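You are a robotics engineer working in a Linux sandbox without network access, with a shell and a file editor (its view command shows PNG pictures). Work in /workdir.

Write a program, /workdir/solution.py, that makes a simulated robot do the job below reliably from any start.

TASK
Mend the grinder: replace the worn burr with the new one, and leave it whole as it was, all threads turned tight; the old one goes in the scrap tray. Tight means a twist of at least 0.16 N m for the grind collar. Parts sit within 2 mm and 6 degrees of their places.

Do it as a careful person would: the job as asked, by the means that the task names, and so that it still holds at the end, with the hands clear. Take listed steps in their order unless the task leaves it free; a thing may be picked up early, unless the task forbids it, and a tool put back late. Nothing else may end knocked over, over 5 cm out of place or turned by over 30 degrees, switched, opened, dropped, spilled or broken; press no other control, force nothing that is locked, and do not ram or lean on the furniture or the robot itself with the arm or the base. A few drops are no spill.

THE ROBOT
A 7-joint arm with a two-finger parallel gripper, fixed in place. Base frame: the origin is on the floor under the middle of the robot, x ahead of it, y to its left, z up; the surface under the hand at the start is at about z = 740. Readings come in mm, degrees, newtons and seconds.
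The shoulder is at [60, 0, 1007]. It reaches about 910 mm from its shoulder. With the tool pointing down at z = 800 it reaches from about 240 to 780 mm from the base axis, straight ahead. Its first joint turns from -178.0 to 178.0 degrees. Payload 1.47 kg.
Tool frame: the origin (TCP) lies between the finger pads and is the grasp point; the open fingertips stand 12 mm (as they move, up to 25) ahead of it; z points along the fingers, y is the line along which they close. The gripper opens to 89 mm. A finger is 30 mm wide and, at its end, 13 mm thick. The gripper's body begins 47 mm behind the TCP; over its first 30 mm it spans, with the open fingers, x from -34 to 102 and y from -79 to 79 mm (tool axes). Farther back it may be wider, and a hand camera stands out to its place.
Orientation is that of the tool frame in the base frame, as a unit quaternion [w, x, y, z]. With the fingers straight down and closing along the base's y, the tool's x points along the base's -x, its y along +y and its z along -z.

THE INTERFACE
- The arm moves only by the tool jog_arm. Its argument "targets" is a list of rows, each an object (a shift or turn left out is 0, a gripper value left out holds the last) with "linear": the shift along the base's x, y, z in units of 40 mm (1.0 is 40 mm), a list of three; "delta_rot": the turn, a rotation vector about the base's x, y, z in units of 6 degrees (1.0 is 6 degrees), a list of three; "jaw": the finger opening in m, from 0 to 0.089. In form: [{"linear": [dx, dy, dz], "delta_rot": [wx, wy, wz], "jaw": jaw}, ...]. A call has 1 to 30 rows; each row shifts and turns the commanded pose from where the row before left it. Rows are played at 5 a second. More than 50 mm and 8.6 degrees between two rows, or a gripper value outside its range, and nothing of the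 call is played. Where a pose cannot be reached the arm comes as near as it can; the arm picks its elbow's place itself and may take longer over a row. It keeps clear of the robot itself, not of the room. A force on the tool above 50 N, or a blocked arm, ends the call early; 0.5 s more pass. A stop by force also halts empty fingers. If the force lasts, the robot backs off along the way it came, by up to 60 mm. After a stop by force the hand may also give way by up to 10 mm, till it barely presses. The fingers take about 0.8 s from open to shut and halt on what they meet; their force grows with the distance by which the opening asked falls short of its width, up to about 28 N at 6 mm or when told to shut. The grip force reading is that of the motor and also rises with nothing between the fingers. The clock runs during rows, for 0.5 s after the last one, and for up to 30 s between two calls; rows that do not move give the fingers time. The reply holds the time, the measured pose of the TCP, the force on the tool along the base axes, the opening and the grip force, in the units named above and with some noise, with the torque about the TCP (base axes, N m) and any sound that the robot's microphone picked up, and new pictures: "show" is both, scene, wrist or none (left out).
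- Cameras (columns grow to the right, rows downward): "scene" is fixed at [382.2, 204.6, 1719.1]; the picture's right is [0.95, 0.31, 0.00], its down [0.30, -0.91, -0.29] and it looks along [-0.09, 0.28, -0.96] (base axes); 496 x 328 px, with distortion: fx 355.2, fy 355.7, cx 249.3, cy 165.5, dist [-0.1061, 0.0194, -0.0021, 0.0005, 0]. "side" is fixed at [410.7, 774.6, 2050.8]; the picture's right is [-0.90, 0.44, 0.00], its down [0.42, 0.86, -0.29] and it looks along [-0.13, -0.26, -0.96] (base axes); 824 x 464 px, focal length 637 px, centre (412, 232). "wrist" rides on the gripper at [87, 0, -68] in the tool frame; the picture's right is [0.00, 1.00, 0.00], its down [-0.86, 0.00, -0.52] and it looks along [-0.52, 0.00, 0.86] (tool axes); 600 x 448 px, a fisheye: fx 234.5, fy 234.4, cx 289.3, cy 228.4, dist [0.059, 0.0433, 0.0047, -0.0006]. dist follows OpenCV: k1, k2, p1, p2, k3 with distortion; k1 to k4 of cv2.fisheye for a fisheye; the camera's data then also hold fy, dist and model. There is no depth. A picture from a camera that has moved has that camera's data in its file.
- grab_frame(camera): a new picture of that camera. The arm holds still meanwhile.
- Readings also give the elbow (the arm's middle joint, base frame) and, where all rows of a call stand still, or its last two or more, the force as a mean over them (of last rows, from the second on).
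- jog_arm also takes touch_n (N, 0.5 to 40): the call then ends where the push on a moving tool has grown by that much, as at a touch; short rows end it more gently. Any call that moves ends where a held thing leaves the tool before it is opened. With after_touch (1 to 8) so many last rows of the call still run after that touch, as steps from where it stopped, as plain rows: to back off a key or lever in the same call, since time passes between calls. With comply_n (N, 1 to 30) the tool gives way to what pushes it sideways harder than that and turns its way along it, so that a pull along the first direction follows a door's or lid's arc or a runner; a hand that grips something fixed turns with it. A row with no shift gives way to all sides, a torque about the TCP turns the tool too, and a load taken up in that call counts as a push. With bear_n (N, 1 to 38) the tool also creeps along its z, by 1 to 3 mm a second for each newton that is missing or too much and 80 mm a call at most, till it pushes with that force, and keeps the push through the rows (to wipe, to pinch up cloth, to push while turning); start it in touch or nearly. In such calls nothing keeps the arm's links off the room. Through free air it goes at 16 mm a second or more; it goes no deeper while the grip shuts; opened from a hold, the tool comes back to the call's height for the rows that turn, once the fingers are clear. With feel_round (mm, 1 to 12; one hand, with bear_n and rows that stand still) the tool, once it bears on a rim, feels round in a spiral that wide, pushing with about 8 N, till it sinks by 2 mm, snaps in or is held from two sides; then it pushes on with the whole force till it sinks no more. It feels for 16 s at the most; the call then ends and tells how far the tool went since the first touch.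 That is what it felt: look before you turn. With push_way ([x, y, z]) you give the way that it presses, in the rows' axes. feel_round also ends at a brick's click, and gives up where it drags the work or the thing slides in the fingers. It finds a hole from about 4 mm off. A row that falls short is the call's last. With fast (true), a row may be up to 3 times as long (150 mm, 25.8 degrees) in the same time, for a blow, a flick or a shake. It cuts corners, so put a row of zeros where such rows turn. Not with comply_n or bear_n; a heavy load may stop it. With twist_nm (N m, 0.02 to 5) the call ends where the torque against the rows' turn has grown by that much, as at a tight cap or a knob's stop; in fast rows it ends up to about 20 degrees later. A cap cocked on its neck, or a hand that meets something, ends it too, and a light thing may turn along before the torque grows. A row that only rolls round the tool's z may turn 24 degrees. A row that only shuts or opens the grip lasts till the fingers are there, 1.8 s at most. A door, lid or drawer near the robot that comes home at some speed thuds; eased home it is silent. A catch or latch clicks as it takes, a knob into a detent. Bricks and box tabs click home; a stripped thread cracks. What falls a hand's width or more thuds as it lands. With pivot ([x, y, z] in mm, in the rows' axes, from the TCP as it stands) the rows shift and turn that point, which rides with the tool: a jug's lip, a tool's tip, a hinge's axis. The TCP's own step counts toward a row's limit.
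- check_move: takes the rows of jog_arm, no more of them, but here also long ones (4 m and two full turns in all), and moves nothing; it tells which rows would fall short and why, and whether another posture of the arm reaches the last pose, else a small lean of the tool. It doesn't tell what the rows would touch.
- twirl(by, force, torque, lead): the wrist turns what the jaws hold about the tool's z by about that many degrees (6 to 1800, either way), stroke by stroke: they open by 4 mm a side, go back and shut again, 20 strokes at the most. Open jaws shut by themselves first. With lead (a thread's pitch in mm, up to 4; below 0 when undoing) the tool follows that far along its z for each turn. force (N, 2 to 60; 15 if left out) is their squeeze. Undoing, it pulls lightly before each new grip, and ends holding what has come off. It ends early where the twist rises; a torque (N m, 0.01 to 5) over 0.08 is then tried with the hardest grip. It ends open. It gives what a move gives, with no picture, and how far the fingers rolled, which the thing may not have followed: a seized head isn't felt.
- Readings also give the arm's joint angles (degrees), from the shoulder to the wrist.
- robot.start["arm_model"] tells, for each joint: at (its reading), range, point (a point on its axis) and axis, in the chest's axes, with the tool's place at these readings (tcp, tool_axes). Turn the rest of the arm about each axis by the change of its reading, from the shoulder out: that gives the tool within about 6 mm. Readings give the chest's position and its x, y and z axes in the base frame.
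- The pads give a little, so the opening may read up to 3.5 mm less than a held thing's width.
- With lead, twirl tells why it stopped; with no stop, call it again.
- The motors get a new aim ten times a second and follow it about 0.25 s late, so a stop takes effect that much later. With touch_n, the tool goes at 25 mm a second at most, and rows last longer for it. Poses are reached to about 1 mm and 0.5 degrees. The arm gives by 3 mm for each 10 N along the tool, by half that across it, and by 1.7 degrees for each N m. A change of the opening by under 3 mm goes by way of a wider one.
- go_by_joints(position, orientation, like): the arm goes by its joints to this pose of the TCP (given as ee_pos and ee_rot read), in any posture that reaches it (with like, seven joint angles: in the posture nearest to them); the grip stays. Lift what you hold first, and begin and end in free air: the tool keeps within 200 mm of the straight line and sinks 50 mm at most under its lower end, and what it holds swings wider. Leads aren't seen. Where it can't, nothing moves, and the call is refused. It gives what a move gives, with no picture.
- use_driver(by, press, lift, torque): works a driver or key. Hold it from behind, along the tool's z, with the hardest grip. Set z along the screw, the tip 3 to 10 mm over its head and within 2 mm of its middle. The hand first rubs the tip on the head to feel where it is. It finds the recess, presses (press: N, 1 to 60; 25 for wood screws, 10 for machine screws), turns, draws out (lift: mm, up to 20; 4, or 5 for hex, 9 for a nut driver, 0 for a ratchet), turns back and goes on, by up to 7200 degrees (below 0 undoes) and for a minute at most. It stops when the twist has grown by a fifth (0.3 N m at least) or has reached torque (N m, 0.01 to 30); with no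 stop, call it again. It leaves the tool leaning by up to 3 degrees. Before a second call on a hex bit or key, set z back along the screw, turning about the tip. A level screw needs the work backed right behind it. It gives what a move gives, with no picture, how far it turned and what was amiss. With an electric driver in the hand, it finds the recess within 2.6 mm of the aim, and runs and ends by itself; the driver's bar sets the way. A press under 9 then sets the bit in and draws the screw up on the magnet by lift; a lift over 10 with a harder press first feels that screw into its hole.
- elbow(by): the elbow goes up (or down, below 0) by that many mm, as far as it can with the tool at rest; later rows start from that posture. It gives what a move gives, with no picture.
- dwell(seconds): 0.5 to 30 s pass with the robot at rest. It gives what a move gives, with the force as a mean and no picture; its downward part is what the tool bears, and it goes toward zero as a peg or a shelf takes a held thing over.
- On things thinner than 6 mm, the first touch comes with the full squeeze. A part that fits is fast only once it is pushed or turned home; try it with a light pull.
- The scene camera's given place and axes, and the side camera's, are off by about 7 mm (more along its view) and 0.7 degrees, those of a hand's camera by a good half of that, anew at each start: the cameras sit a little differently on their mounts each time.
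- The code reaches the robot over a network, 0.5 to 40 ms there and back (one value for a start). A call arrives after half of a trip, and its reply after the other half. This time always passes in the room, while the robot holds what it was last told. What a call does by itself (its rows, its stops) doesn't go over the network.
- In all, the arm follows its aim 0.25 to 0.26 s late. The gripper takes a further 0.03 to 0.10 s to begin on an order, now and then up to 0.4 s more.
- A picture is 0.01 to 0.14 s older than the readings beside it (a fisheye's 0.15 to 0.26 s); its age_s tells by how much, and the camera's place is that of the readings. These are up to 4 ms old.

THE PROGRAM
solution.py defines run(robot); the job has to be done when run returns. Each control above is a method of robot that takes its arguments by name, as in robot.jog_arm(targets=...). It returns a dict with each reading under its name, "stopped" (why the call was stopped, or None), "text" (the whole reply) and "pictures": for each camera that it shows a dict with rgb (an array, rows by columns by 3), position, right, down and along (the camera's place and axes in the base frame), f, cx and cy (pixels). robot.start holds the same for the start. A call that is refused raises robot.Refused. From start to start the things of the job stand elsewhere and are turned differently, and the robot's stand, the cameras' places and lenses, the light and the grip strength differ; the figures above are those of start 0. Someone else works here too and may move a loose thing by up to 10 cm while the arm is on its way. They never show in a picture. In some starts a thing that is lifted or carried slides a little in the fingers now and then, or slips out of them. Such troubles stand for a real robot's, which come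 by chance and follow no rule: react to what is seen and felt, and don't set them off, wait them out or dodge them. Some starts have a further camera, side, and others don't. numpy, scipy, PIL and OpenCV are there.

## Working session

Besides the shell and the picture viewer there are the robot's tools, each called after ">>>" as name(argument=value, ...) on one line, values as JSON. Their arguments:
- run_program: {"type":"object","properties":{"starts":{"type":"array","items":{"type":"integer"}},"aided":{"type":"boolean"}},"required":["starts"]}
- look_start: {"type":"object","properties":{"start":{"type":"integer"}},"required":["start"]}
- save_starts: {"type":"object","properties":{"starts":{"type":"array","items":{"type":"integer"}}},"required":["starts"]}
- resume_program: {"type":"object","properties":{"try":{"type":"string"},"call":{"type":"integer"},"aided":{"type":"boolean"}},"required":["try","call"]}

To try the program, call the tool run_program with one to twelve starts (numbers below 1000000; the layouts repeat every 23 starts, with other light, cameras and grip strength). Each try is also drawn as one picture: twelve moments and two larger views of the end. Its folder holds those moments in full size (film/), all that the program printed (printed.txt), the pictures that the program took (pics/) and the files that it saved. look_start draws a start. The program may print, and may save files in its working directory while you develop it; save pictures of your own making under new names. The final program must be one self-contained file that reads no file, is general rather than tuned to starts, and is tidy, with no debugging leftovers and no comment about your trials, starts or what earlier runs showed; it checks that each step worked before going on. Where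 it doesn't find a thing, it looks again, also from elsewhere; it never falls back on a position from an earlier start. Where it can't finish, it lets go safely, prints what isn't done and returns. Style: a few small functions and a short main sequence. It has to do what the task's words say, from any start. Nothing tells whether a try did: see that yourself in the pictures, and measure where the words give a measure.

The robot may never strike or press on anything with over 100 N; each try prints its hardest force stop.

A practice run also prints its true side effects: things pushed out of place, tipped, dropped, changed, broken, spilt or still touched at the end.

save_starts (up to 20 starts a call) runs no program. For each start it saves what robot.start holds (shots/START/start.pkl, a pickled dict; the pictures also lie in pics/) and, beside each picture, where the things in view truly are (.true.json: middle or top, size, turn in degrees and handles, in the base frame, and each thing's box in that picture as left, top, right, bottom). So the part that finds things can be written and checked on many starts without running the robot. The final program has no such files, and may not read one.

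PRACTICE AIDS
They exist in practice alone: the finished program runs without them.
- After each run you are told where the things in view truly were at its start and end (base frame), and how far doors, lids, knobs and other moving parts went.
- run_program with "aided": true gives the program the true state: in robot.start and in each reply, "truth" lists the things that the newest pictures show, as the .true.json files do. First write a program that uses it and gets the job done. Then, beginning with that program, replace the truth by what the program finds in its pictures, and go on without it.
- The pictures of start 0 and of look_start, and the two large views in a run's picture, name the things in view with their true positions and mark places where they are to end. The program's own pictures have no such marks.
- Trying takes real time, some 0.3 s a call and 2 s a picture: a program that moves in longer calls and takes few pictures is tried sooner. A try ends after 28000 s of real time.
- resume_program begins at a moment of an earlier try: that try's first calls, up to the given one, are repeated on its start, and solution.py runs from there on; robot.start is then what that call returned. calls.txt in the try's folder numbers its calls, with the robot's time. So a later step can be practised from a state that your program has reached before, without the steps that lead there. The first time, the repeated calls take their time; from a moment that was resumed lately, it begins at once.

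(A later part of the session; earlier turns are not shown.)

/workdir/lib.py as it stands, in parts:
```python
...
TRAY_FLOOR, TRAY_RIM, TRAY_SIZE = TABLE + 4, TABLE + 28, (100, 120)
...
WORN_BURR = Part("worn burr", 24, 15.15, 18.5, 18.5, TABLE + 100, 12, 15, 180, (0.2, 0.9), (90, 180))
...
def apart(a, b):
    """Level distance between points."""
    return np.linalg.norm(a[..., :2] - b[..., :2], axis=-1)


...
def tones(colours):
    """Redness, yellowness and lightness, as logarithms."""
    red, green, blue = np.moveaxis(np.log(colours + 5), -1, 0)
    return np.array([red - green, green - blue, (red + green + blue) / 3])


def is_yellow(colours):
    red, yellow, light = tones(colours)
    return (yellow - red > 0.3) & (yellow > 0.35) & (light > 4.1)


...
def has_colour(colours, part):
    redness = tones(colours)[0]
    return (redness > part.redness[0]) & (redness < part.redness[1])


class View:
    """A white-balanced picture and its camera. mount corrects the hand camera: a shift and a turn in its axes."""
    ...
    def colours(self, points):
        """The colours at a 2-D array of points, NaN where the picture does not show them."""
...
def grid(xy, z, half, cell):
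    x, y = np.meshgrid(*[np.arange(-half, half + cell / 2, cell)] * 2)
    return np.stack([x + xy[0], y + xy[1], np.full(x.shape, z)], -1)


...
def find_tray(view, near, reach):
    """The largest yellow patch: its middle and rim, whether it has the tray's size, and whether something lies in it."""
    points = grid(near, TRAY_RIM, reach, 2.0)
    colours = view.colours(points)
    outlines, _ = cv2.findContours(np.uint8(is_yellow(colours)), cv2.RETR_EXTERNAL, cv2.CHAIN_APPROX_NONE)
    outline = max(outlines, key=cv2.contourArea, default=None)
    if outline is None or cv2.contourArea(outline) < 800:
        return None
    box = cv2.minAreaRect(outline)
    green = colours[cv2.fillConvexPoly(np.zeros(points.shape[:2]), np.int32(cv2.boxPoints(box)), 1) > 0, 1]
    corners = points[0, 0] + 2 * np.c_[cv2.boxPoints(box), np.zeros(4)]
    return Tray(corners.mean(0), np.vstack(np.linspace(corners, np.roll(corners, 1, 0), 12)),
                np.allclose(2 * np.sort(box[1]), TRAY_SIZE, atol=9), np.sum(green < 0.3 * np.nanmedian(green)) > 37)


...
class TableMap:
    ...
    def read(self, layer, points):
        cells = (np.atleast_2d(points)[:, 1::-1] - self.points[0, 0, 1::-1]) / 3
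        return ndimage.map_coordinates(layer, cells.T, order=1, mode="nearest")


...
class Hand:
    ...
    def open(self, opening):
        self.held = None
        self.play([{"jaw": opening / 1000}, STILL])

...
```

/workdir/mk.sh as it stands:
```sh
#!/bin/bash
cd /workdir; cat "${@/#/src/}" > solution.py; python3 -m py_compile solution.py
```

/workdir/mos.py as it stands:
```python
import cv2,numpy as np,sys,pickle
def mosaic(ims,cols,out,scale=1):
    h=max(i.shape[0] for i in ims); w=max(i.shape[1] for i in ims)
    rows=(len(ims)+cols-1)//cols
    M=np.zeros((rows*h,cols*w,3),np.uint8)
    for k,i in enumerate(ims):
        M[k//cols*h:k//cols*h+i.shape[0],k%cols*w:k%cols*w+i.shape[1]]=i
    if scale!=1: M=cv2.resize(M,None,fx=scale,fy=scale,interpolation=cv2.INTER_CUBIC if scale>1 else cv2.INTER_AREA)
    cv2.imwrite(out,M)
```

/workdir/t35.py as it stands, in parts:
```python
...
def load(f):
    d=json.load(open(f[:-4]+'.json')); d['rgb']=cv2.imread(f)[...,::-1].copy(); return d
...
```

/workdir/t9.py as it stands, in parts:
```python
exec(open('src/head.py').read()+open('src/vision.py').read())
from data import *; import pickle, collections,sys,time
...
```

View /workdir/v/trays.png

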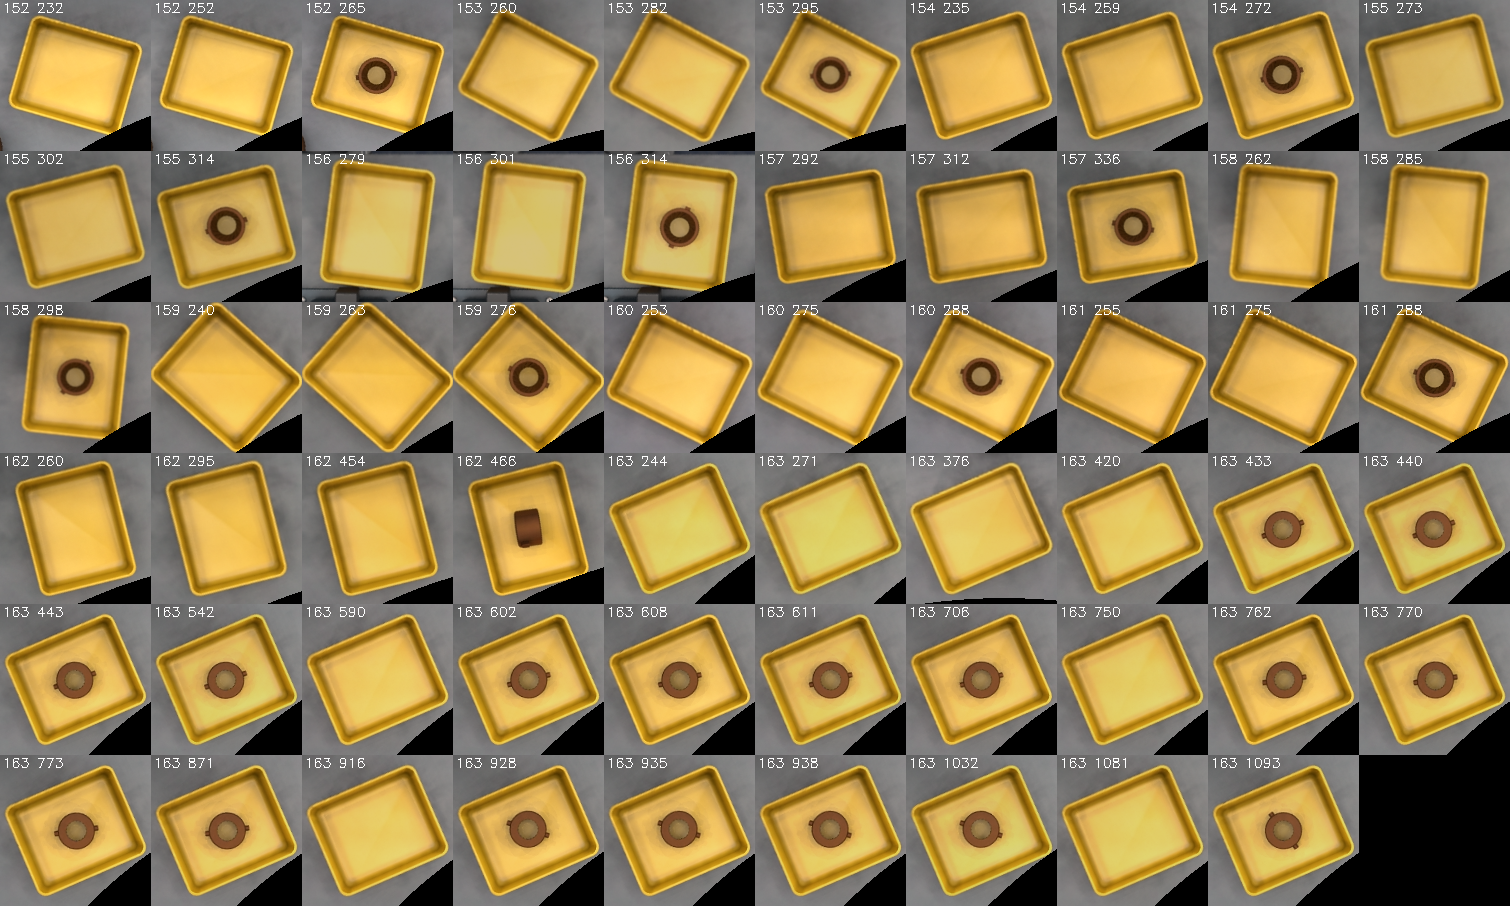

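```bash
cd /workdir && cat > t36.py <<'E'
from lib import *
import pickle
from mos import mosaic
np.set_printoptions(suppress=True,precision=2,linewidth=200)
data=pickle.load(open('trays.pkl','rb')); ims=[]; rows=[]
for s,n,t,p in data:
    v=View(p); pts=grid(t,TRAY_RIM,200,2.0); c=v.colours(pts)
    outlines,_=cv2.findContours(np.uint8(is_yellow(c)),cv2.RETR_EXTERNAL,cv2.CHAIN_APPROX_NONE)
    o=max(outlines,key=cv2.contourArea); box=cv2.minAreaRect(o)
    ins=cv2.fillConvexPoly(np.zeros(pts.shape[:2]),np.int32(cv2.boxPoints(box)),1)>0
    red,yellow,light=tones(c)
    cnt=[int((ins&(red>a)&(yellow-red<b)).sum()) for a,b in ((.2,.3),(.2,.15),(.3,.3),(.3,.15),(.3,0),(.4,.15),(.4,.3))]
    print(s,n,cnt,int((ins&has_colour(c,WORN_BURR)&~is_yellow(c)).sum()), 'burr', tones(np.nanmedian(c[(abs(apart(pts,t)-17)<1.5)],axis=0)))
E
python3 t36.py
```

```text
152 232 [0, 0, 0, 0, 0, 0, 0] 123 burr [0.21 0.71 5.19]
152 252 [0, 0, 0, 0, 0, 0, 0] 103 burr [0.21 0.71 5.18]
152 265 [141, 60, 83, 60, 7, 60, 79] 368 burr [0.46 0.5  4.4 ]
153 260 [0, 0, 0, 0, 0, 0, 0] 102 burr [0.2  0.67 5.16]
153 282 [1, 0, 0, 0, 0, 0, 0] 71 burr [0.18 0.67 5.14]
153 295 [139, 55, 105, 55, 0, 55, 88] 325 burr [0.44 0.54 4.4 ]
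154 235 [0, 0, 0, 0, 0, 0, 0] 110 burr [0.23 0.71 5.11]
154 259 [0, 0, 0, 0, 0, 0, 0] 114 burr [0.23 0.72 5.1 ]
154 272 [150, 65, 109, 65, 1, 65, 101] 393 burr [0.46 0.52 4.31]
155 273 [1, 0, 0, 0, 0, 0, 0] 103 burr [0.17 0.61 5.1 ]
155 302 [1, 0, 0, 0, 0, 0, 0] 101 burr [0.17 0.62 5.09]
155 314 [129, 60, 99, 60, 0, 60, 97] 370 burr [0.24 0.63 4.85]
156 279 [0, 0, 0, 0, 0, 0, 0] 52 burr [0.12 0.58 5.15]
156 301 [0, 0, 0, 0, 0, 0, 0] 35 burr [0.1  0.57 5.14]
156 314 [159, 75, 123, 75, 4, 74, 112] 304 burr [0.46 0.55 4.36]
157 292 [0, 0, 0, 0, 0, 0, 0] 196 burr [0.23 0.72 5.06]
157 312 [0, 0, 0, 0, 0, 0, 0] 180 burr [0.24 0.72 5.04]
157 336 [141, 56, 97, 56, 0, 56, 92] 480 burr [0.22 0.55 4.6 ]
158 262 [3, 0, 0, 0, 0, 0, 0] 92 burr [0.22 0.71 5.1 ]
158 285 [2, 0, 0, 0, 0, 0, 0] 65 burr [0.22 0.72 5.09]
158 298 [189, 62, 114, 62, 1, 62, 101] 373 burr [0.46 0.58 4.29]
159 240 [0, 0, 0, 0, 0, 0, 0] 140 burr [0.23 0.85 5.09]
159 263 [0, 0, 0, 0, 0, 0, 0] 148 burr [0.23 0.87 5.08]
159 276 [97, 60, 90, 60, 0, 60, 90] 370 burr [0.48 0.68 4.28]
160 253 [4, 0, 0, 0, 0, 0, 0] 111 burr [0.21 0.69 5.18]
160 275 [0, 0, 0, 0, 0, 0, 0] 98 burr [0.21 0.7  5.16]
160 288 [171, 63, 99, 63, 8, 63, 97] 400 burr [0.48 0.62 4.32]
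161 255 [7, 0, 0, 0, 0, 0, 0] 181 burr [0.24 0.7  5.14]
161 275 [3, 0, 0, 0, 0, 0, 0] 173 burr [0.23 0.71 5.13]
161 288 [170, 68, 97, 68, 4, 68, 94] 470 burr [0.48 0.54 4.3 ]
162 260 [0, 0, 0, 0, 0, 0, 0] 160 burr [0.22 0.79 5.12]
162 295 [0, 0, 0, 0, 0, 0, 0] 121 burr [0.22 0.8  5.11]
162 454 [0, 0, 0, 0, 0, 0, 0] 126 burr [0.19 0.8  5.1 ]
162 466 [182, 148, 182, 148, 2, 148, 182] 404 burr [0.23 0.85 4.8 ]
163 244 [0, 0, 0, 0, 0, 0, 0] 82 burr [0.09 0.69 5.15]
163 271 [0, 0, 0, 0, 0, 0, 0] 50 burr [0.07 0.69 5.15]
163 376 [0, 0, 0, 0, 0, 0, 0] 60 burr [0.15 0.7  5.14]
163 420 [1, 0, 0, 0, 0, 0, 0] 86 burr [0.13 0.7  5.15]
163 433 [218, 155, 172, 154, 17, 149, 160] 322 burr [0.28 0.62 4.66]
163 440 [215, 150, 174, 149, 23, 145, 159] 316 burr [0.28 0.64 4.66]
163 443 [206, 154, 171, 153, 8, 148, 157] 331 burr [0.27 0.64 4.69]
163 542 [209, 152, 170, 151, 6, 148, 160] 317 burr [0.26 0.61 4.84]
163 590 [1, 0, 0, 0, 0, 0, 0] 83 burr [0.16 0.68 5.16]
163 602 [216, 150, 172, 148, 8, 146, 161] 334 burr [0.28 0.6  4.54]
163 608 [211, 147, 173, 146, 9, 145, 161] 345 burr [0.28 0.59 4.54]
163 611 [224, 151, 174, 148, 14, 147, 161] 330 burr [0.29 0.58 4.55]
163 706 [239, 147, 171, 147, 12, 146, 161] 363 burr [0.26 0.54 4.64]
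163 750 [1, 0, 0, 0, 0, 0, 0] 75 burr [0.12 0.68 5.15]
163 762 [213, 157, 166, 156, 6, 152, 157] 360 burr [0.23 0.51 4.59]
163 770 [206, 154, 167, 153, 8, 149, 160] 322 burr [0.23 0.51 4.62]
163 773 [213, 153, 170, 153, 8, 150, 164] 339 burr [0.24 0.51 4.61]
163 871 [234, 153, 170, 153, 23, 151, 162] 360 burr [0.25 0.51 4.7 ]
163 916 [1, 0, 0, 0, 0, 0, 0] 81 burr [0.14 0.69 5.15]
163 928 [215, 149, 170, 149, 7, 146, 158] 358 burr [0.23 0.57 4.58]
163 935 [207, 150, 168, 150, 8, 145, 157] 341 burr [0.28 0.6  4.55]
163 938 [220, 151, 169, 151, 15, 147, 157] 339 burr [0.27 0.61 4.55]
163 1032 [198, 151, 166, 150, 7, 144, 157] 291 burr [0.23 0.52 4.67]
163 1081 [1, 0, 0, 0, 0, 0, 0] 75 burr [0.1  0.68 5.15]
163 1093 [207, 153, 173, 151, 5, 149, 157] 320 burr [0.24 0.55 4.58]
```

```bash
cd /workdir && python3 - <<'E'
p='src/vision.py'; s=open(p).read()
old="""    green = colours[cv2.fillConvexPoly(np.zeros(points.shape[:2]), np.int32(cv2.boxPoints(box)), 1) > 0, 1]
"""
new="""    red, yellow, _ = tones(colours[cv2.fillConvexPoly(np.zeros(points.shape[:2]), np.int32(cv2.boxPoints(box)), 1) > 0])
"""
assert old in s; s=s.replace(old,new)
old="np.sum(green < 0.3 * np.nanmedian(green)) > 37)"
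assert old in s; s=s.replace(old,"np.sum((red > 0.3) & (yellow - red < 0.3)) > 30)")
old='its middle and rim, whether it has the tray\'s size, and whether something lies in it."""'
assert old in s; s=s.replace(old,'its middle and rim, whether it has the tray\'s size, and whether something brown is in it."""')
open(p,'w').write(s)
E
cat src/head.py src/vision.py src/motion.py src/job.py > lib.py && python3 - <<'E'
from lib import *
import pickle,glob,json
data=pickle.load(open('trays.pkl','rb'))
print(''.join('F' if find_tray(View(p),t,200).filled else '.' for s,n,t,p in data))
# empty trays in the saved first pictures of other starts
k=bad=0
for d in sorted(glob.glob('shots/*')):
    st=pickle.load(open(d+'/start.pkl','rb'))
    for name,p in st['pictures'].items():
        tr=find_tray(View(p),np.array([300,500,768.]),400)
        if tr and tr.whole: k+=1; bad+=tr.filled
print('empty trays',k,'called filled',bad)
E
grep -l "slipped" runs/*/printed.txt | sed 's/.*start//; s/\/.*//' | sort -n | uniq -c | awk '{printf "%s(%s) ",$2,$1}'; echo; ls runs | sed 's/.*start//' | sort -n | uniq -c | awk '$2>=24{printf "%s:%s ",$2,$1}'; ./mk.sh head.py vision.py motion.py job.py ins.py dbg.py
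```

```text
..F..F..F..F..F..F..F..F..F..F...F....FFFF.FFFF.FFFF.FFFF.F
empty trays 76 called filled 1
23(1) 27(1) 41(1) 116(1) 147(1) 150(1) 158(1) 161(1) 162(1) 163(1) 
24:1 25:1 26:1 27:4 28:1 29:3 30:3 31:1 32:1 33:1 34:6 35:1 36:3 37:1 38:4 39:1 41:3 42:1 44:1 45:1 48:2 49:1 51:1 53:1 54:2 57:1 59:1 62:1 66:1 71:1 72:1 73:1 74:1 75:1 76:1 77:1 78:1 79:1 80:3 81:1 83:1 84:1 85:1 86:1 87:1 88:1 89:1 90:2 91:1 92:3 93:1 94:1 95:1 96:1 100:1 101:1 102:1 103:1 104:1 105:1 106:1 107:1 108:1 109:3 110:1 111:1 116:1 118:1 119:1 121:1 124:1 125:1 128:1 129:1 132:1 134:1 135:1 136:1 140:1 141:1 142:1 143:1 144:1 145:1 146:2 147:6 148:1 149:1 150:1 151:1 152:1 153:1 154:1 155:1 156:1 157:1 158:1 159:1 160:1 161:1 162:1 163:1 
```

```bash
cd /workdir && python3 - <<'E'
from lib import *
import pickle,glob
for d in sorted(glob.glob('shots/*')):
    st=pickle.load(open(d+'/start.pkl','rb'))
    for name,p in st['pictures'].items():
        v=View(p); tr=find_tray(v,np.array([300,500,768.]),400)
        if tr and tr.whole and tr.filled:
            print(d,name,np.round(v.origin),tr.middle)
            cv2.imwrite('v/fp.png',cv2.resize(np.uint8(np.nan_to_num(v.colours(grid(tr.middle,TRAY_RIM,110,1.0))).clip(0,255))[...,::-1],None,fx=1.5,fy=1.5))
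E
grep -l "slipped" runs/*/log.txt | sed 's/.*start//; s/\/.*//' | sort -n | uniq -c | awk '{printf "%s(%s) ",$2,$1}'; echo; grep -h "slipped" runs/03[0-9]*/printed.txt | sort | uniq -c
```

```text
shots/16 side [ 342.  533. 1782.] [338.32028198 512.02493286 768.        ]
0(1) 1(1) 12(2) 23(1) 27(1) 29(2) 36(2) 37(1) 41(1) 42(1) 54(2) 80(1) 86(1) 116(1) 
      1     raise Trouble(f"the {part.name} slipped out of the fingers")
      1 <run_path>.Trouble: the burr retainer slipped out of the fingers
      4 Trying again, as the burr retainer slipped out of the fingers.
      2 Trying again, as the grind collar slipped out of the fingers.
      1 Trying again, as the new burr slipped out of the fingers.
```

View /workdir/v/fp.png

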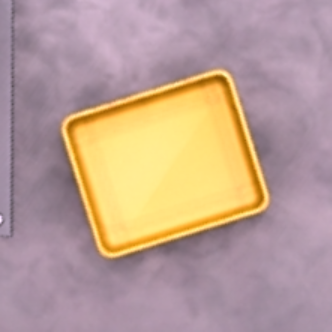

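```bash
cd /workdir && cat > t37.py <<'E'
from lib import *
import pickle,glob
def counts(v,near,reach):
    pts=grid(near,TRAY_RIM,reach,2.0); c=v.colours(pts)
    outlines,_=cv2.findContours(np.uint8(is_yellow(c)),cv2.RETR_EXTERNAL,cv2.CHAIN_APPROX_NONE)
    box=cv2.minAreaRect(max(outlines,key=cv2.contourArea))
    red,yellow,_=(t-np.nanmedian(t) for t in tones(c[cv2.fillConvexPoly(np.zeros(pts.shape[:2]),np.int32(cv2.boxPoints(box)),1)>0]))
    return [int(((red>a)&(yellow-red<b)).sum()) for a,b in ((.1,-.25),(.1,-.3),(.15,-.25),(.12,-.2),(.15,-.3))]
data=pickle.load(open('trays.pkl','rb')); F=[];E=[]
for s,n,t,p in data: (F if find_tray(View(p),t,200).filled else E).append(counts(View(p),t,200))
far=[]
for d in sorted(glob.glob('shots/*')):
    for name,p in pickle.load(open(d+'/start.pkl','rb'))['pictures'].items():
        v=View(p); tr=find_tray(v,np.array([300,500,768.]),400)
        if tr and tr.whole: far.append(counts(v,np.array([300,500,768.]),400))
print('filled min',np.min(F,0),'empty max',np.max(E,0),'far empty max',np.max(far,0))
E
python3 t37.py
```

```text
filled min [60 44 60 76 44] empty max [0 0 0 0 0] far empty max [4 1 1 1 1]
```

```bash
cd /workdir && python3 - <<'E'
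p='src/vision.py'; s=open(p).read()
old="""    red, yellow, _ = tones(colours[cv2.fillConvexPoly(np.zeros(points.shape[:2]), np.int32(cv2.boxPoints(box)), 1) > 0])
"""
new="""    inside = cv2.fillConvexPoly(np.zeros(points.shape[:2]), np.int32(cv2.boxPoints(box)), 1) > 0
    red, yellow, _ = (tone - np.nanmedian(tone) for tone in tones(colours[inside]))
"""
assert old in s; s=s.replace(old,new)
old="np.sum((red > 0.3) & (yellow - red < 0.3)) > 30)"
assert old in s; s=s.replace(old,"np.sum((red > 0.12) & (red - yellow > 0.2)) > 25)")
open(p,'w').write(s)
E
cat src/head.py src/vision.py src/motion.py src/job.py > lib.py && python3 -c "
from lib import *
import pickle
print(''.join('F' if find_tray(View(p),t,200).filled else '.' for s,n,t,p in pickle.load(open('trays.pkl','rb'))))"; ./mk.sh head.py vision.py motion.py job.py ins.py dbg.py
```

```text
..F..F..F..F..F..F..F..F..F..F...F....FFFF.FFFF.FFFF.FFFF.F
```

>>> run_program(starts=[163,162,161,158,150,147,116,54,41,36,29,12], aided=true)

```text
start 163: the program ran to its end; ended at 583 s after 502 calls; force stops 0; side effects: none; picture: runs/048_start163/film.png
truly, at the start (base frame, mm): new burr middle [183.0, 313.0, 752.0], turned 35.0 degrees; bean funnel middle [220.0, 430.0, 873.0], turned 0.0 degrees; grind collar middle [220.0, 430.0, 837.0], turned 0.0 degrees; worn burr middle [220.0, 430.0, 828.0], turned 0.0 degrees; scrap tray top [424.0, 437.0, 744.0], turned -23.0 degrees
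truly, at the end (base frame, mm): new burr middle [220.0, 430.0, 828.0], turned -179.0 degrees; burr retainer middle [220.0, 430.0, 838.0], turned 1.0 degrees; bean funnel middle [221.0, 430.0, 873.0], turned 1.0 degrees; grind collar middle [220.0, 430.0, 838.0], turned -32.0 degrees; worn burr middle [425.0, 438.0, 756.0], turned -18.0 degrees; scrap tray top [424.0, 437.0, 744.0], turned -23.0 degrees; scrap tray middle [424.0, 437.0, 754.0], turned -23.0 degrees; grinder leaflet middle [192.0, 750.0, 873.0], turned -19.0 degrees
The grinder is mended, with its grind collar tightened to 0.29 N m.

start 162: the program ran to its end; ended at 541 s after 477 calls; force stops 0; side effects: none; picture: runs/048_start162/film.png
truly, at the start (base frame, mm): new burr middle [303.0, 312.0, 752.0], turned 171.0 degrees; bean funnel middle [120.0, 480.0, 873.0], turned 0.0 degrees; grind collar middle [120.0, 480.0, 837.0], turned 0.0 degrees; worn burr middle [120.0, 480.0, 828.0], turned 0.0 degrees; scrap tray top [295.0, 556.0, 744.0], turned -104.0 degrees; pump barrel middle [642.0, 530.0, 825.0], turned 0.0 degrees; scrap tray middle [295.0, 556.0, 754.0], turned -104.0 degrees
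truly, at the end (base frame, mm): new burr middle [120.0, 480.0, 828.0], turned 179.0 degrees; bean funnel middle [120.0, 481.0, 873.0], turned -7.0 degrees; grind collar middle [120.0, 480.0, 838.0], turned 3.0 degrees; worn burr middle [295.0, 556.0, 756.0], turned -61.0 degrees; scrap tray top [295.0, 557.0, 744.0], turned -104.0 degrees; scrap tray middle [295.0, 557.0, 754.0], turned -104.0 degrees; grinder leaflet middle [88.0, 824.0, 873.0], turned 4.0 degrees
The grinder is mended, with its grind collar tightened to 0.28 N m.

start 161: the program ran to its end; ended at 1530 s after 1402 calls; force stops 0; side effects: none; picture: runs/048_start161/film.png
truly, at the start (base frame, mm): new burr middle [371.0, 433.0, 752.0], turned -114.0 degrees; bean funnel middle [220.0, 530.0, 873.0], turned 0.0 degrees; grind collar middle [220.0, 530.0, 837.0], turned 0.0 degrees; worn burr middle [220.0, 530.0, 828.0], turned 0.0 degrees; scrap tray top [375.0, 561.0, 744.0], turned 26.0 degrees
truly, at the end (base frame, mm): new burr middle [220.0, 530.0, 828.0], turned -177.0 degrees; burr retainer middle [220.0, 529.0, 838.0], turned 6.0 degrees; bean funnel middle [221.0, 530.0, 873.0], turned -106.0 degrees; grind collar middle [220.0, 530.0, 838.0], turned 1.0 degrees; worn burr middle [376.0, 560.0, 756.0], turned 18.0 degrees; scrap tray top [375.0, 561.0, 744.0], turned 26.0 degrees; scrap tray middle [375.0, 561.0, 754.0], turned 26.0 degrees; grinder leaflet middle [257.0, 782.0, 873.0], turned 2.0 degrees
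Trying again, as the new burr slipped out of the fingers.
Trying again, as the bean funnel slipped out of the fingers.
Trying again, as the bean funnel slipped out of the fingers.
Trying again, as the bean funnel is not to be found.
Trying again, as the bean funnel slipped out of the fingers.
Trying again, as something is under the bean funnel.
The grinder is mended, with its grind collar tightened to 0.31 N m.

start 158: the program ran to its end; ended at 572 s after 500 calls; force stops 0; side effects: none; picture: runs/048_start158/film.png
truly, at the start (base frame, mm): new burr middle [209.0, 421.0, 752.0], turned -107.0 degrees; bean funnel middle [170.0, 530.0, 873.0], turned 0.0 degrees; grind collar middle [170.0, 530.0, 837.0], turned 0.0 degrees; worn burr middle [170.0, 530.0, 828.0], turned 0.0 degrees; scrap tray top [350.0, 469.0, 744.0], turned -84.0 degrees
truly, at the end (base frame, mm): new burr middle [170.0, 530.0, 828.0], turned -180.0 degrees; burr retainer middle [170.0, 530.0, 838.0], turned 0.0 degrees; bean funnel middle [170.0, 530.0, 873.0], turned 1.0 degrees; grind collar middle [170.0, 530.0, 838.0], turned 1.0 degrees; worn burr middle [351.0, 470.0, 756.0], turned -50.0 degrees; scrap tray top [350.0, 470.0, 744.0], turned -84.0 degrees; scrap tray middle [350.0, 470.0, 754.0], turned -84.0 degrees; grinder leaflet middle [247.0, 888.0, 873.0], turned 4.0 degrees
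The grinder is mended, with its grind collar tightened to 0.28 N m.

start 150: the program ran to its end; ended at 561 s after 489 calls; force stops 0; side effects: none; picture: runs/048_start150/film.png
truly, at the start (base frame, mm): new burr middle [303.0, 376.0, 752.0], turned 118.0 degrees; bean funnel middle [170.0, 480.0, 873.0], turned 0.0 degrees; grind collar middle [170.0, 480.0, 837.0], turned 0.0 degrees; worn burr middle [170.0, 480.0, 828.0], turned 0.0 degrees; scrap tray top [368.0, 534.0, 744.0], turned -5.0 degrees
truly, at the end (base frame, mm): new burr middle [170.0, 480.0, 828.0], turned -177.0 degrees; burr retainer middle [171.0, 480.0, 838.0], turned 0.0 degrees; bean funnel middle [170.0, 480.0, 873.0], turned 0.0 degrees; grind collar middle [170.0, 480.0, 838.0], turned -19.0 degrees; worn burr middle [368.0, 534.0, 756.0], turned -17.0 degrees; scrap tray top [368.0, 534.0, 744.0], turned -5.0 degrees; scrap tray middle [368.0, 534.0, 754.0], turned -5.0 degrees; grinder leaflet middle [164.0, 805.0, 873.0], turned -1.0 degrees
The grinder is mended, with its grind collar tightened to 0.27 N m.

start 147: the program ran to its end; ended at 702 s after 681 calls; force stops 0; side effects: none; picture: runs/048_start147/film.png
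truly, at the start (base frame, mm): new burr middle [401.0, 510.0, 752.0], turned -11.0 degrees; burr retainer middle [170.0, 530.0, 838.0], turned 0.0 degrees; bean funnel middle [170.0, 530.0, 873.0], turned 0.0 degrees; grind collar middle [170.0, 530.0, 837.0], turned 0.0 degrees; worn burr middle [170.0, 530.0, 828.0], turned 0.0 degrees; scrap tray top [295.0, 689.0, 744.0], turned 18.0 degrees
truly, at the end (base frame, mm): new burr middle [170.0, 530.0, 828.0], turned 0.0 degrees; bean funnel middle [170.0, 530.0, 873.0], turned 0.0 degrees; grind collar middle [170.0, 530.0, 838.0], turned 0.0 degrees; worn burr middle [295.0, 690.0, 756.0], turned -7.0 degrees; scrap tray top [295.0, 689.0, 744.0], turned 18.0 degrees; scrap tray middle [295.0, 689.0, 754.0], turned 18.0 degrees; grinder leaflet middle [211.0, 900.0, 873.0], turned 3.0 degrees
Trying again, as the fingers missed the new burr.
The grinder is mended, with its grind collar tightened to 0.32 N m.

start 116: the program ran to its end; ended at 544 s after 474 calls; force stops 0; side effects: none; picture: runs/048_start116/film.png
truly, at the start (base frame, mm): new burr middle [303.0, 312.0, 752.0], turned 171.0 degrees; bean funnel middle [120.0, 480.0, 873.0], turned 0.0 degrees; grind collar middle [120.0, 480.0, 837.0], turned 0.0 degrees; worn burr middle [120.0, 480.0, 828.0], turned 0.0 degrees; scrap tray top [295.0, 556.0, 744.0], turned -104.0 degrees
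truly, at the end (base frame, mm): new burr middle [120.0, 480.0, 828.0], turned 180.0 degrees; bean funnel middle [120.0, 480.0, 873.0], turned 0.0 degrees; grind collar middle [120.0, 480.0, 838.0], turned 5.0 degrees; worn burr middle [294.0, 556.0, 756.0], turned -65.0 degrees; scrap tray top [295.0, 556.0, 744.0], turned -104.0 degrees; scrap tray middle [295.0, 556.0, 754.0], turned -104.0 degrees; grinder leaflet middle [88.0, 824.0, 873.0], turned 4.0 degrees
The grinder is mended, with its grind collar tightened to 0.27 N m.

start 54: the program ran to its end; ended at 558 s after 464 calls; force stops 0; side effects: none; picture: runs/048_start54/film.png
truly, at the start (base frame, mm): new burr middle [371.0, 290.0, 752.0], turned 36.0 degrees; bean funnel middle [220.0, 430.0, 873.0], turned 0.0 degrees; grind collar middle [220.0, 430.0, 837.0], turned 0.0 degrees; worn burr middle [220.0, 430.0, 828.0], turned 0.0 degrees; scrap tray top [436.0, 497.0, 744.0], turned 7.0 degrees
truly, at the end (base frame, mm): new burr middle [220.0, 430.0, 828.0], turned 1.0 degrees; bean funnel middle [220.0, 430.0, 873.0], turned 0.0 degrees; grind collar middle [220.0, 430.0, 838.0], turned -3.0 degrees; worn burr middle [436.0, 498.0, 756.0], turned 43.0 degrees; scrap tray top [436.0, 497.0, 744.0], turned 7.0 degrees; grinder leaflet middle [259.0, 699.0, 873.0], turned -7.0 degrees; scrap tray middle [436.0, 497.0, 754.0], turned 7.0 degrees
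The grinder is mended, with its grind collar tightened to 0.31 N m.

start 41: the program ran to its end; ended at 754 s after 829 calls; force stops 0; side effects: none; picture: runs/048_start41/film.png
truly, at the start (base frame, mm): new burr middle [396.0, 640.0, 752.0], turned -17.0 degrees; bean funnel middle [220.0, 580.0, 873.0], turned 0.0 degrees; grind collar middle [220.0, 580.0, 837.0], turned 0.0 degrees; worn burr middle [220.0, 580.0, 828.0], turned 0.0 degrees; scrap tray top [250.0, 462.0, 744.0], turned -83.0 degrees
truly, at the end (base frame, mm): new burr middle [221.0, 581.0, 828.0], turned 1.0 degrees; burr retainer middle [221.0, 581.0, 838.0], turned 1.0 degrees; bean funnel middle [220.0, 580.0, 873.0], turned 4.0 degrees; grind collar middle [220.0, 580.0, 838.0], turned 18.0 degrees; worn burr middle [250.0, 462.0, 756.0], turned -62.0 degrees; scrap tray top [250.0, 462.0, 744.0], turned -83.0 degrees; scrap tray middle [250.0, 462.0, 754.0], turned -83.0 degrees; grinder leaflet middle [334.0, 882.0, 873.0], turned 17.0 degrees
Trying again, as the new burr slipped out of the fingers.
Trying again, as the grind collar slipped out of the fingers.
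The grinder is mended, with its grind collar tightened to 0.30 N m.

start 36: the program ran to its end; ended at 580 s after 480 calls; force stops 0; side effects: none; picture: runs/048_start36/film.png
truly, at the start (base frame, mm): new burr middle [275.0, 521.0, 752.0], turned -167.0 degrees; bean funnel middle [220.0, 630.0, 873.0], turned 0.0 degrees; grind collar middle [220.0, 630.0, 837.0], turned 0.0 degrees; worn burr middle [220.0, 630.0, 828.0], turned 0.0 degrees; scrap tray top [403.0, 618.0, 744.0], turned 120.0 degrees
truly, at the end (base frame, mm): new burr middle [220.0, 630.0, 828.0], turned 0.0 degrees; burr retainer middle [221.0, 631.0, 838.0], turned 0.0 degrees; bean funnel middle [220.0, 630.0, 873.0], turned 0.0 degrees; grind collar middle [220.0, 630.0, 838.0], turned -2.0 degrees; worn burr middle [403.0, 618.0, 756.0], turned -14.0 degrees; scrap tray top [403.0, 619.0, 744.0], turned 120.0 degrees; grinder leaflet middle [310.0, 870.0, 873.0], turned -17.0 degrees; scrap tray middle [403.0, 619.0, 754.0], turned 120.0 degrees
The grinder is mended, with its grind collar tightened to 0.28 N m.

start 29: the program ran to its end; ended at 593 s after 512 calls; force stops 0; side effects: none; picture: runs/048_start29/film.png
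truly, at the start (base frame, mm): new burr middle [329.0, 382.0, 752.0], turned -171.0 degrees; bean funnel middle [270.0, 480.0, 873.0], turned 0.0 degrees; grind collar middle [270.0, 480.0, 837.0], turned 0.0 degrees; worn burr middle [270.0, 480.0, 828.0], turned 0.0 degrees; scrap tray top [488.0, 579.0, 744.0], turned 17.0 degrees
truly, at the end (base frame, mm): new burr middle [270.0, 480.0, 828.0], turned 0.0 degrees; burr retainer middle [270.0, 479.0, 838.0], turned -1.0 degrees; bean funnel middle [270.0, 479.0, 873.0], turned -1.0 degrees; grind collar middle [270.0, 480.0, 838.0], turned -2.0 degrees; worn burr middle [488.0, 580.0, 756.0], turned 1.0 degrees; scrap tray top [488.0, 579.0, 744.0], turned 17.0 degrees; grinder leaflet middle [146.0, 723.0, 873.0], turned 6.0 degrees; scrap tray middle [488.0, 579.0, 754.0], turned 17.0 degrees
Trying again, as the new burr slipped out of the fingers.
The grinder is mended, with its grind collar tightened to 0.31 N m.

start 12: the program ran to its end; ended at 574 s after 532 calls; force stops 0; side effects: none; picture: runs/048_start12/film.png
truly, at the start (base frame, mm): new burr middle [303.0, 376.0, 752.0], turned 118.0 degrees; bean funnel middle [170.0, 480.0, 873.0], turned 0.0 degrees; grind collar middle [170.0, 480.0, 837.0], turned 0.0 degrees; worn burr middle [170.0, 480.0, 828.0], turned 0.0 degrees; scrap tray top [368.0, 534.0, 744.0], turned -5.0 degrees
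truly, at the end (base frame, mm): new burr middle [170.0, 480.0, 828.0], turned 180.0 degrees; burr retainer middle [170.0, 480.0, 838.0], turned 0.0 degrees; bean funnel middle [170.0, 480.0, 873.0], turned 0.0 degrees; grind collar middle [170.0, 480.0, 838.0], turned -35.0 degrees; worn burr middle [369.0, 533.0, 756.0], turned -13.0 degrees; scrap tray top [368.0, 534.0, 744.0], turned -5.0 degrees; scrap tray middle [368.0, 534.0, 754.0], turned -5.0 degrees; grinder leaflet middle [164.0, 806.0, 873.0], turned -1.0 degrees
Trying again, as the grind collar slipped out of the fingers.
The grinder is mended, with its grind collar tightened to 0.30 N m.
```

```bash
cd /workdir && python3 rep.py 048 | cut -c1-330
```

```text
048_start12 calls 532 ax[ 0.1 -0.1  0. ] thud@165 
     !!165 put_down  : grind collar slipped out of fingers sv178 twist 0.3 | The grinder is mended, with it
048_start29 calls 512 ax[ 0.2 -0.2  0. ] 
     !!283 insert  : new burr slipped out of fingers twist 0.31 | The grinder is mended, with it
048_start36 calls 480 ax[ 0.4 -0.   0. ] blocked burr 4.3@266 blocked burr 4.2@275 blocked burr 4.3@279 blocked collar 4.2@365 blocked collar 4.2@369 blocked collar 4.6@375 twist 0.28 | The grinder is mended, with it
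048_start41 calls 829 ax[0.3 0.1 0. ] nocross@95 sv124 tumbled new burr 0.77 [396.1 638.8 752. ] 180 0 true [396.0, 640.0, 752.0] 0@166 
     !!228 lift new burr : new burr slipped out of fingers reach@232 nocross@263 sv263 
     !!636 insert  : grind collar slipped out of fingers notbare@645 notbare@650 notbare@655 err collar[ 0.3 -0.  -1.5]@732 twist 0.3 | The grinder is mended, with it
048_start54 calls 464 ax[ 0.1 -0.1  0. ] twist 0.31 | The grinder is mended, with it
048_start116 calls 474 ax[0.1 0.1 0. ] twist 0.27 | The grinder is mended, with it
048_start147 calls 681 ax[ 0.1 -0.   0. ] nocross@63 sv100 tumbled new burr 0.48 [215.7 638.  758.5] 90 0 true [473.0, 499.0, 752.0] 0@144 
     !!159 lift new burr : fingers missed new burr sv166 twist 0.32 | The grinder is mended, with it
048_start150 calls 489 ax[ 0.4 -0.1  0. ] twist 0.27 | The grinder is mended, with it
048_start158 calls 500 ax[0.3 0.1 0. ] nocross@55 twist 0.28 | The grinder is mended, with it
048_start161 calls 1402 ax[ 0.3 -0.2  0. ] 
     !!266 insert  : new burr slipped out of fingers twist 0.31 
     !!449 insert  : bean funnel slipped out of fingers sv461 sv529 tumbled bean funnel 0.78 [-22.4 483.4 767.5] 90 260 true [-23.0, 484.0, 768.0] 90@577 thud@650 
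     !!650 insert  : bean funnel slipped out of fingers notbare@659 sv668 sv736 
     !!784 find_tumbled bean funnel : bean funnel is not to be found sv796 sv864 tumbled bean funnel 0.54 [ 46.4 496.6 766. ] 180 0 true [46.0, 497.0, 766.0] 180@912 thud@987 
     !!987 insert  : bean funnel slipped out of fingers sv1000 sv1068 tumbled bean funnel 0.94 [ 69.9 482.3 766.1] 63 230 true [70.0, 483.0, 767.0] 63@1116 
     !!1132 set_upright bean funnel : something is under bean funnel 
     !!1142 put_down  : something is under bean funnel notbare@1151 notbare@1156 sv1165 sv1241 tumbled bean funnel 0.94 [ 87.  599.2 766.1] 63 130 true [87.0, 599.0, 767.0] 63@1289 blocked funnel 7.6@1373 blocked funnel 8.6@1377 blocked funnel 5.9@1382 | The grinder is mended, with it
048_start162 calls 477 ax[ 0.2 -0.1  0. ] twist 0.28 | The grinder is mended, with it
048_start163 calls 502 ax[0.  0.1 0. ] twist 0.29 | The grinder is mended, with it
```

```bash
cd /workdir && f=runs/048_start41/log.txt; awk '/^#8[0-9] /,/^#100 /' $f | grep -v "check_move" | cut -c1-190 | head -34; echo ....; grep -nE "find_face.*-> \[|cross_sight|== tumbled|== found new|TROUBLE|>> (tip_over|set_upright)" $f | sed -n 1,22p | cut -c1-200; python3 - <<'E'
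import json
last=None
for l in open('/workdir/runs/048_start41/truth.jsonl'):
    d=json.loads(l)
    for t in d['truth']:
        if t['name']=='new burr' and 'centre' in t:
            k=(t['centre'],t['tilt'])
            if k!=last and d['call']<400: print(d['call'],k)
            last=k
E
```

```text
      | would fall short: row 2, 3 (row 2: the arm is stretched; short by 25.0 mm and 27.0 degrees; another posture of the arm reaches the last pose)
      | would fall short: row 1, 2 (row 1: the arm is stretched; short by 26.0 mm and 24.0 degrees; another posture of the arm reaches the last pose)
      | would fall short: row 2, 3 (row 2: the arm is stretched; short by 25.0 mm and 31.0 degrees; another posture of the arm reaches the last pose)
      | would fall short: row 2, 3 (row 2: the arm is stretched; short by 25.0 mm and 28.0 degrees; another posture of the arm reaches the last pose)
      | would fall short: row 2, 3 (row 2: the arm is stretched; short by 24.0 mm and 32.0 degrees; another posture of the arm reaches the last pose)
      | would fall short: row 2, 3 (row 2: the arm is stretched; short by 26.0 mm and 32.0 degrees; another posture of the arm reaches the last pose)
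      | would fall short: row 2, 3 (row 2: the arm is stretched; short by 25.0 mm and 39.0 degrees; another posture of the arm reaches the last pose)
      | would fall short: row 2, 3 (row 2: the arm is stretched; short by 26.0 mm and 36.0 degrees; another posture of the arm reaches the last pose)
      | would fall short: row 2, 3 (row 2: the arm is stretched; short by 25.0 mm and 40.0 degrees; another posture of the arm reaches the last pose)
#90 jog_arm n=2  t=60.9 p=[355.2, 562.4, 950.0] a=[-117.7, 0.0, 0.0] j7=-8.0 F=[-0.11, 0.08, -0.15] T=[0.0, -0.02, 0.01] w=56.4 
#91 jog_arm n=3  t=62.0 p=[396.0, 636.0, 950.7] a=[-123.7, 7.8, -0.2] j7=-0.6 F=[0.6, -1.1, 1.3] T=[0.0, 0.04, -0.04] w=56.4 
#92 jog_arm n=5  t=63.5 p=[392.7, 637.6, 858.2] a=[-123.6, 8.1, -0.1] j7=-2.8 F=[0.3, 0.5, -0.3] T=[-0.03, 0.02, 0.02] w=56.4 
#93 jog_arm n=1 {'touch_n': 6} t=65.2 p=[395.3, 637.2, 827.0] a=[-123.5, 8.0, -0.1] j7=-3.3 F=[-0.2, -0.1, 0.3] T=[0.02, 0.0, 0.01] w=56.4 
#94 jog_arm n=2  t=66.1 p=[395.3, 637.3, 827.5] a=[-123.6, 8.1, -0.1] j7=-3.3 F=[-0.14, 0.24, 0.14] T=[-0.01, -0.03, 0.0] w=56.4 
#95 grab_frame n=0 {'camera': 'wrist'}
   .. cross_sight new burr [396.7 638.6 764. ] -> None
#97 jog_arm n=5  t=67.8 p=[392.6, 638.7, 952.5] a=[-123.6, 8.1, 0.0] j7=-0.1 F=[-0.1, 0.5, 1.2] T=[-0.04, 0.01, 0.0] w=56.4 
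#98 jog_arm n=15  t=71.3 p=[136.5, 285.2, 949.8] a=[-104.9, 0.1, 0.2] j7=10.8 F=[0.1, 0.0, 0.5] T=[0.0, 0.01, 0.02] w=56.4 
#99 jog_arm n=2  t=72.2 p=[137.0, 285.8, 950.3] a=[-104.9, -0.1, 0.1] j7=10.6 F=[-0.13, 0.17, -0.01] T=[0.01, -0.02, 0.02] w=56.4 
#100 grab_frame n=0 {'camera': 'wrist'}
....
77:   .. find_face new burr [394.3 640.1 764. ] 130 -> [397.  639.1 749.7]
82:   .. find_face new burr [397.  639.1 764. ] 12 -> [396.9 638.7 750.1]
130:   .. cross_sight new burr [396.7 638.6 764. ] -> None
238:== tumbled new burr 0.77 [396.1 638.8 752. ] 180 0 true [396.0, 640.0, 752.0] 0
239:>> set_upright new burr 
349:!! TROUBLE in lift new burr : the new burr slipped out of the fingers
362:   .. find_face new burr [395.8 639.7 764. ] 130 -> [396.  638.7 750.3]
410:   .. cross_sight new burr [395.9 638.7 764. ] -> None
429:   .. find_face new burr [394.3 637.1 764. ] 130 -> [396.1 638.8 749.9]
434:   .. find_face new burr [396.1 638.8 764. ] 12 -> [396.2 639.  749.7]
482:   .. cross_sight new burr [396.  638.8 764. ] -> [396.  638.8 764. ]
483:== found new burr [396.  638.8 764. ] err (array([ 0. , -0.2,  0. ]), 'yaw', -17.0, 'tilt', 0, 'call', 311) facing -17.0 pose [-122.5    8. ]
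499:   .. find_face bean funnel [220.3 580.1 899. ] 26 -> [220.3 579.9 898. ]
506:   .. cross_sight bean funnel [220.2 579.9 899. ] -> [220.2 579.9 899. ]
534:   .. find_face bean funnel [ 95.  598.7 792. ] 130 -> [ 95.2 599.  788.9]
542:   .. cross_sight bean funnel [ 95.2 598.9 792. ] -> [ 95.2 598.9 792. ]
559:   .. find_face grind collar [220.3 580.1 857. ] 26 -> [220.3 580.3 855.3]
566:   .. cross_sight grind collar [220.3 580.2 857. ] -> [220.3 580.2 857. ]
622:   .. find_face grind collar [382.2 508.2 779. ] 130 -> [382.5 507.6 774.8]
630:   .. cross_sight grind collar [382.4 507.6 779. ] -> [382.4 507.6 779. ]
647:   .. find_face burr retainer [220.3 580.1 844. ] 26 -> [220.4 580.1 842.1]
654:   .. cross_sight burr retainer [220.3 580.1 844. ] -> [220.3 580.1 844. ]
0 ([396.0, 640.0, 752.0], 0)
236 ([396.0, 639.0, 752.0], 0)
```

```bash
cd /workdir && f=runs/048_start161/log.txt; awk '/^#73[7-9] /,/^#785 /' $f | grep match_outline | tail -9 | cut -c1-200; echo; awk '/^#86[5-9] /,/^#913 /' $f | grep match_outline | tail -9 | cut -c1-200; echo;  awk '/^#1117 /,/^#1143 /' $f | grep -v check_move | cut -c1-170
```

```text
   .. match_outline bean funnel [ 216.8  528.5 1058.1] 70 -> 0.15 [185.6 509.  767.5] 90 20
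   .. match_outline bean funnel [ 46.6 496.7 766. ] 15 -> 0.36 [ 46.6 496.7 766. ] 180 0
   .. match_outline bean funnel [ 46.6 496.7 766. ] 4 -> 0.57 [ 46.5 495.5 766. ] 180 0
   .. match_outline bean funnel [415.1 556.1 767.5] 15 -> 0.19 [415.  553.2 767.5] 90 180
   .. match_outline bean funnel [415.  553.2 767.5] 4 -> 0.22 [416.  553.4 767.5] 90 180
   .. match_outline bean funnel [352.7 525.2 767.5] 15 -> 0.19 [352.6 527.1 767.5] 90 300
   .. match_outline bean funnel [352.6 527.1 767.5] 4 -> 0.21 [353.5 529.2 767.5] 90 300
   .. match_outline bean funnel [256.2 508.1 767.5] 15 -> 0.10 [255.2 506.2 766.1] 63 150
   .. match_outline bean funnel [255.2 506.2 766.1] 4 -> 0.13 [256.2 508.1 767.5] 90 170

   .. match_outline bean funnel [ 217.7  530.1 1057.5] 70 -> 0.18 [183.6 508.7 767.5] 90 20
   .. match_outline bean funnel [ 46.4 496.6 766. ] 15 -> 0.47 [ 46.4 496.6 766. ] 180 0
   .. match_outline bean funnel [ 46.4 496.6 766. ] 4 -> 0.62 [ 46.3 495.4 766. ] 180 0
   .. match_outline bean funnel [415.2 555.7 767.5] 15 -> 0.19 [415.2 554.8 767.5] 90 190
   .. match_outline bean funnel [415.2 554.8 767.5] 4 -> 0.25 [414.7 556.9 767.5] 90 180
   .. match_outline bean funnel [351.8 527.1 767.5] 15 -> 0.18 [352.8 527.1 767.5] 90 300
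   .. match_outline bean funnel [352.8 527.1 767.5] 4 -> 0.24 [352.7 529.3 767.5] 90 300
   .. match_outline bean funnel [183.6 508.7 767.5] 15 -> 0.10 [176.7 509.7 767.5] 90 30
   .. match_outline bean funnel [176.7 509.7 767.5] 4 -> 0.03 [178.5 509.6 767.5] 90 10

#1120 jog_arm n=2  t=1221.3 p=[352.8, 527.7, 997.0] a=[-150.2, -0.1, -0.3] j7=14.5 F=[0.17, -0.04, 0.09] T=[-0.01, 0.03, 0.04] w=74.7 
#1121 jog_arm n=26  t=1227.0 p=[71.0, 481.8, 908.3] a=[50.1, -0.1, -0.0] j7=-144.7 F=[-0.4, -0.1, 0.3] T=[0.02, 0.02, 0.0] w=74.7 
#1122 jog_arm n=4  t=1228.3 p=[72.0, 483.2, 845.0] a=[49.9, 0.0, 0.0] j7=-147.9 F=[-0.7, -0.3, 0.7] T=[0.0, -0.01, -0.01] w=74.7 
#1123 jog_arm n=1 {'touch_n': 6} t=1230.1 p=[72.6, 482.5, 813.7] a=[49.9, 0.0, 0.0] j7=-150.4 F=[0.3, -0.4, -0.1] T=[-0.02, 0.03, 0.03] w=74.7 
>> lift bean funnel 
#1124 jog_arm n=9 {'touch_n': 6} t=1232.4 p=[71.3, 482.8, 771.9] a=[49.9, 0.0, 0.0] j7=-153.7 F=[-0.1, 0.6, -0.2] T=[-0.01, 0.0, 0.03] w=74.7 
#1125 jog_arm n=1  t=1233.1 p=[70.9, 483.2, 769.7] a=[49.9, -0.1, -0.0] j7=-153.9 F=[-0.2, -1.4, -0.2] T=[0.01, 0.0, 0.0] w=74.7 
#1126 jog_arm n=1  t=1233.8 p=[70.1, 482.6, 769.7] a=[49.9, -0.1, -0.0] j7=-153.8 F=[1.2, -0.5, 0.1] T=[-0.01, 0.01, 0.01] w=74.7 
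#1127 jog_arm n=3  t=1235.4 p=[70.1, 482.5, 769.9] a=[49.9, -0.1, -0.0] j7=-153.8 F=[0.01, 0.01, 0.19] T=[0.02, 0.02, -0.02] w=55.2 
#1128 jog_arm n=6 {'touch_n': 15} t=1237.1 p=[71.4, 481.8, 795.6] a=[49.9, -0.1, -0.0] j7=-152.1 F=[0.0, -0.1, 0.4] T=[-0.02, -0.01, -0.02] w=55.2 
#1129 jog_arm n=5  t=1238.8 p=[71.3, 481.6, 935.0] a=[49.9, -0.1, -0.0] j7=-143.8 F=[-0.3, 1.2, 0.0] T=[0.01, 0.0, 0.0] w=55.2 
#1130 jog_arm n=9  t=1241.1 p=[70.7, 482.1, 934.3] a=[-21.1, -0.1, 0.0] j7=-72.9 F=[-0.3, 0.9, -0.3] T=[0.03, 0.02, -0.02] w=55.2 
#1131 jog_arm n=5  t=1243.2 p=[69.8, 482.5, 803.6] a=[-21.0, -0.1, 0.0] j7=-81.4 F=[-0.5, -0.6, 0.0] T=[-0.01, 0.02, 0.02] w=54.0 
#1132 jog_arm n=5 {'touch_n': 4} t=1244.1 p=[70.1, 482.4, 803.1] a=[-21.0, -0.1, 0.0] j7=-81.6 F=[0.2, -0.3, -0.6] T=[-0.01, -0.01, 0.0] w=54.0 stopped in row 2: the forc
!! TROUBLE in set_upright bean funnel : something is under the bean funnel
>> let_go  bean funnel
>> free_place bean funnel bean funnel
#1135 jog_arm n=5  t=1245.7 p=[70.5, 483.6, 936.7] a=[-21.0, -0.1, 0.0] j7=-73.3 F=[0.3, -0.3, -0.5] T=[0.0, 0.02, -0.02] w=54.0 
#1136 jog_arm n=9  t=1248.1 p=[74.4, 515.0, 935.2] a=[-91.7, 0.2, -0.0] j7=-6.8 F=[0.4, -0.1, -0.3] T=[0.01, 0.0, -0.01] w=54.0 
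#1137 jog_arm n=2  t=1249.1 p=[74.2, 515.0, 935.2] a=[-91.6, 0.2, -0.0] j7=-7.0 F=[0.06, -0.03, -0.53] T=[0.01, 0.0, 0.01] w=54.0 
#1138 grab_frame n=0 {'camera': 'wrist'}
   .. is_bare [ 76.3 601.8 740. ] -> True
== free (array([ 76.3, 601.8, 792. ]), np.float64(-46.550672777893695))
>> put_down  bean funnel
#1140 jog_arm n=6  t=1250.9 p=[75.3, 601.9, 935.1] a=[-46.7, 0.1, -0.2] j7=-54.6 F=[-0.4, 0.3, -0.6] T=[-0.03, 0.02, 0.0] w=54.0 
#1141 jog_arm n=5  t=1252.4 p=[77.5, 602.5, 806.7] a=[-46.9, 0.3, 0.0] j7=-58.2 F=[0.2, 0.8, 0.4] T=[0.0, -0.04, 0.02] w=54.0 
#1142 jog_arm n=5 {'touch_n': 4} t=1253.5 p=[77.5, 602.9, 802.2] a=[-46.9, 0.1, -0.0] j7=-58.4 F=[-0.3, 0.6, -0.5] T=[-0.01, 0.02, 0.01] w=53.6 stopped in row 3: the forc
!! TROUBLE in put_down  : something is under the bean funnel
>> release  bean funnel
#1143 jog_arm n=2  t=1254.7 p=[77.5, 602.9, 802.1] a=[-46.9, 0.1, -0.0] j7=-58.5 F=[-0.14, 0.24, -0.09] T=[-0.01, 0.01, -0.06] w=74.6 
```

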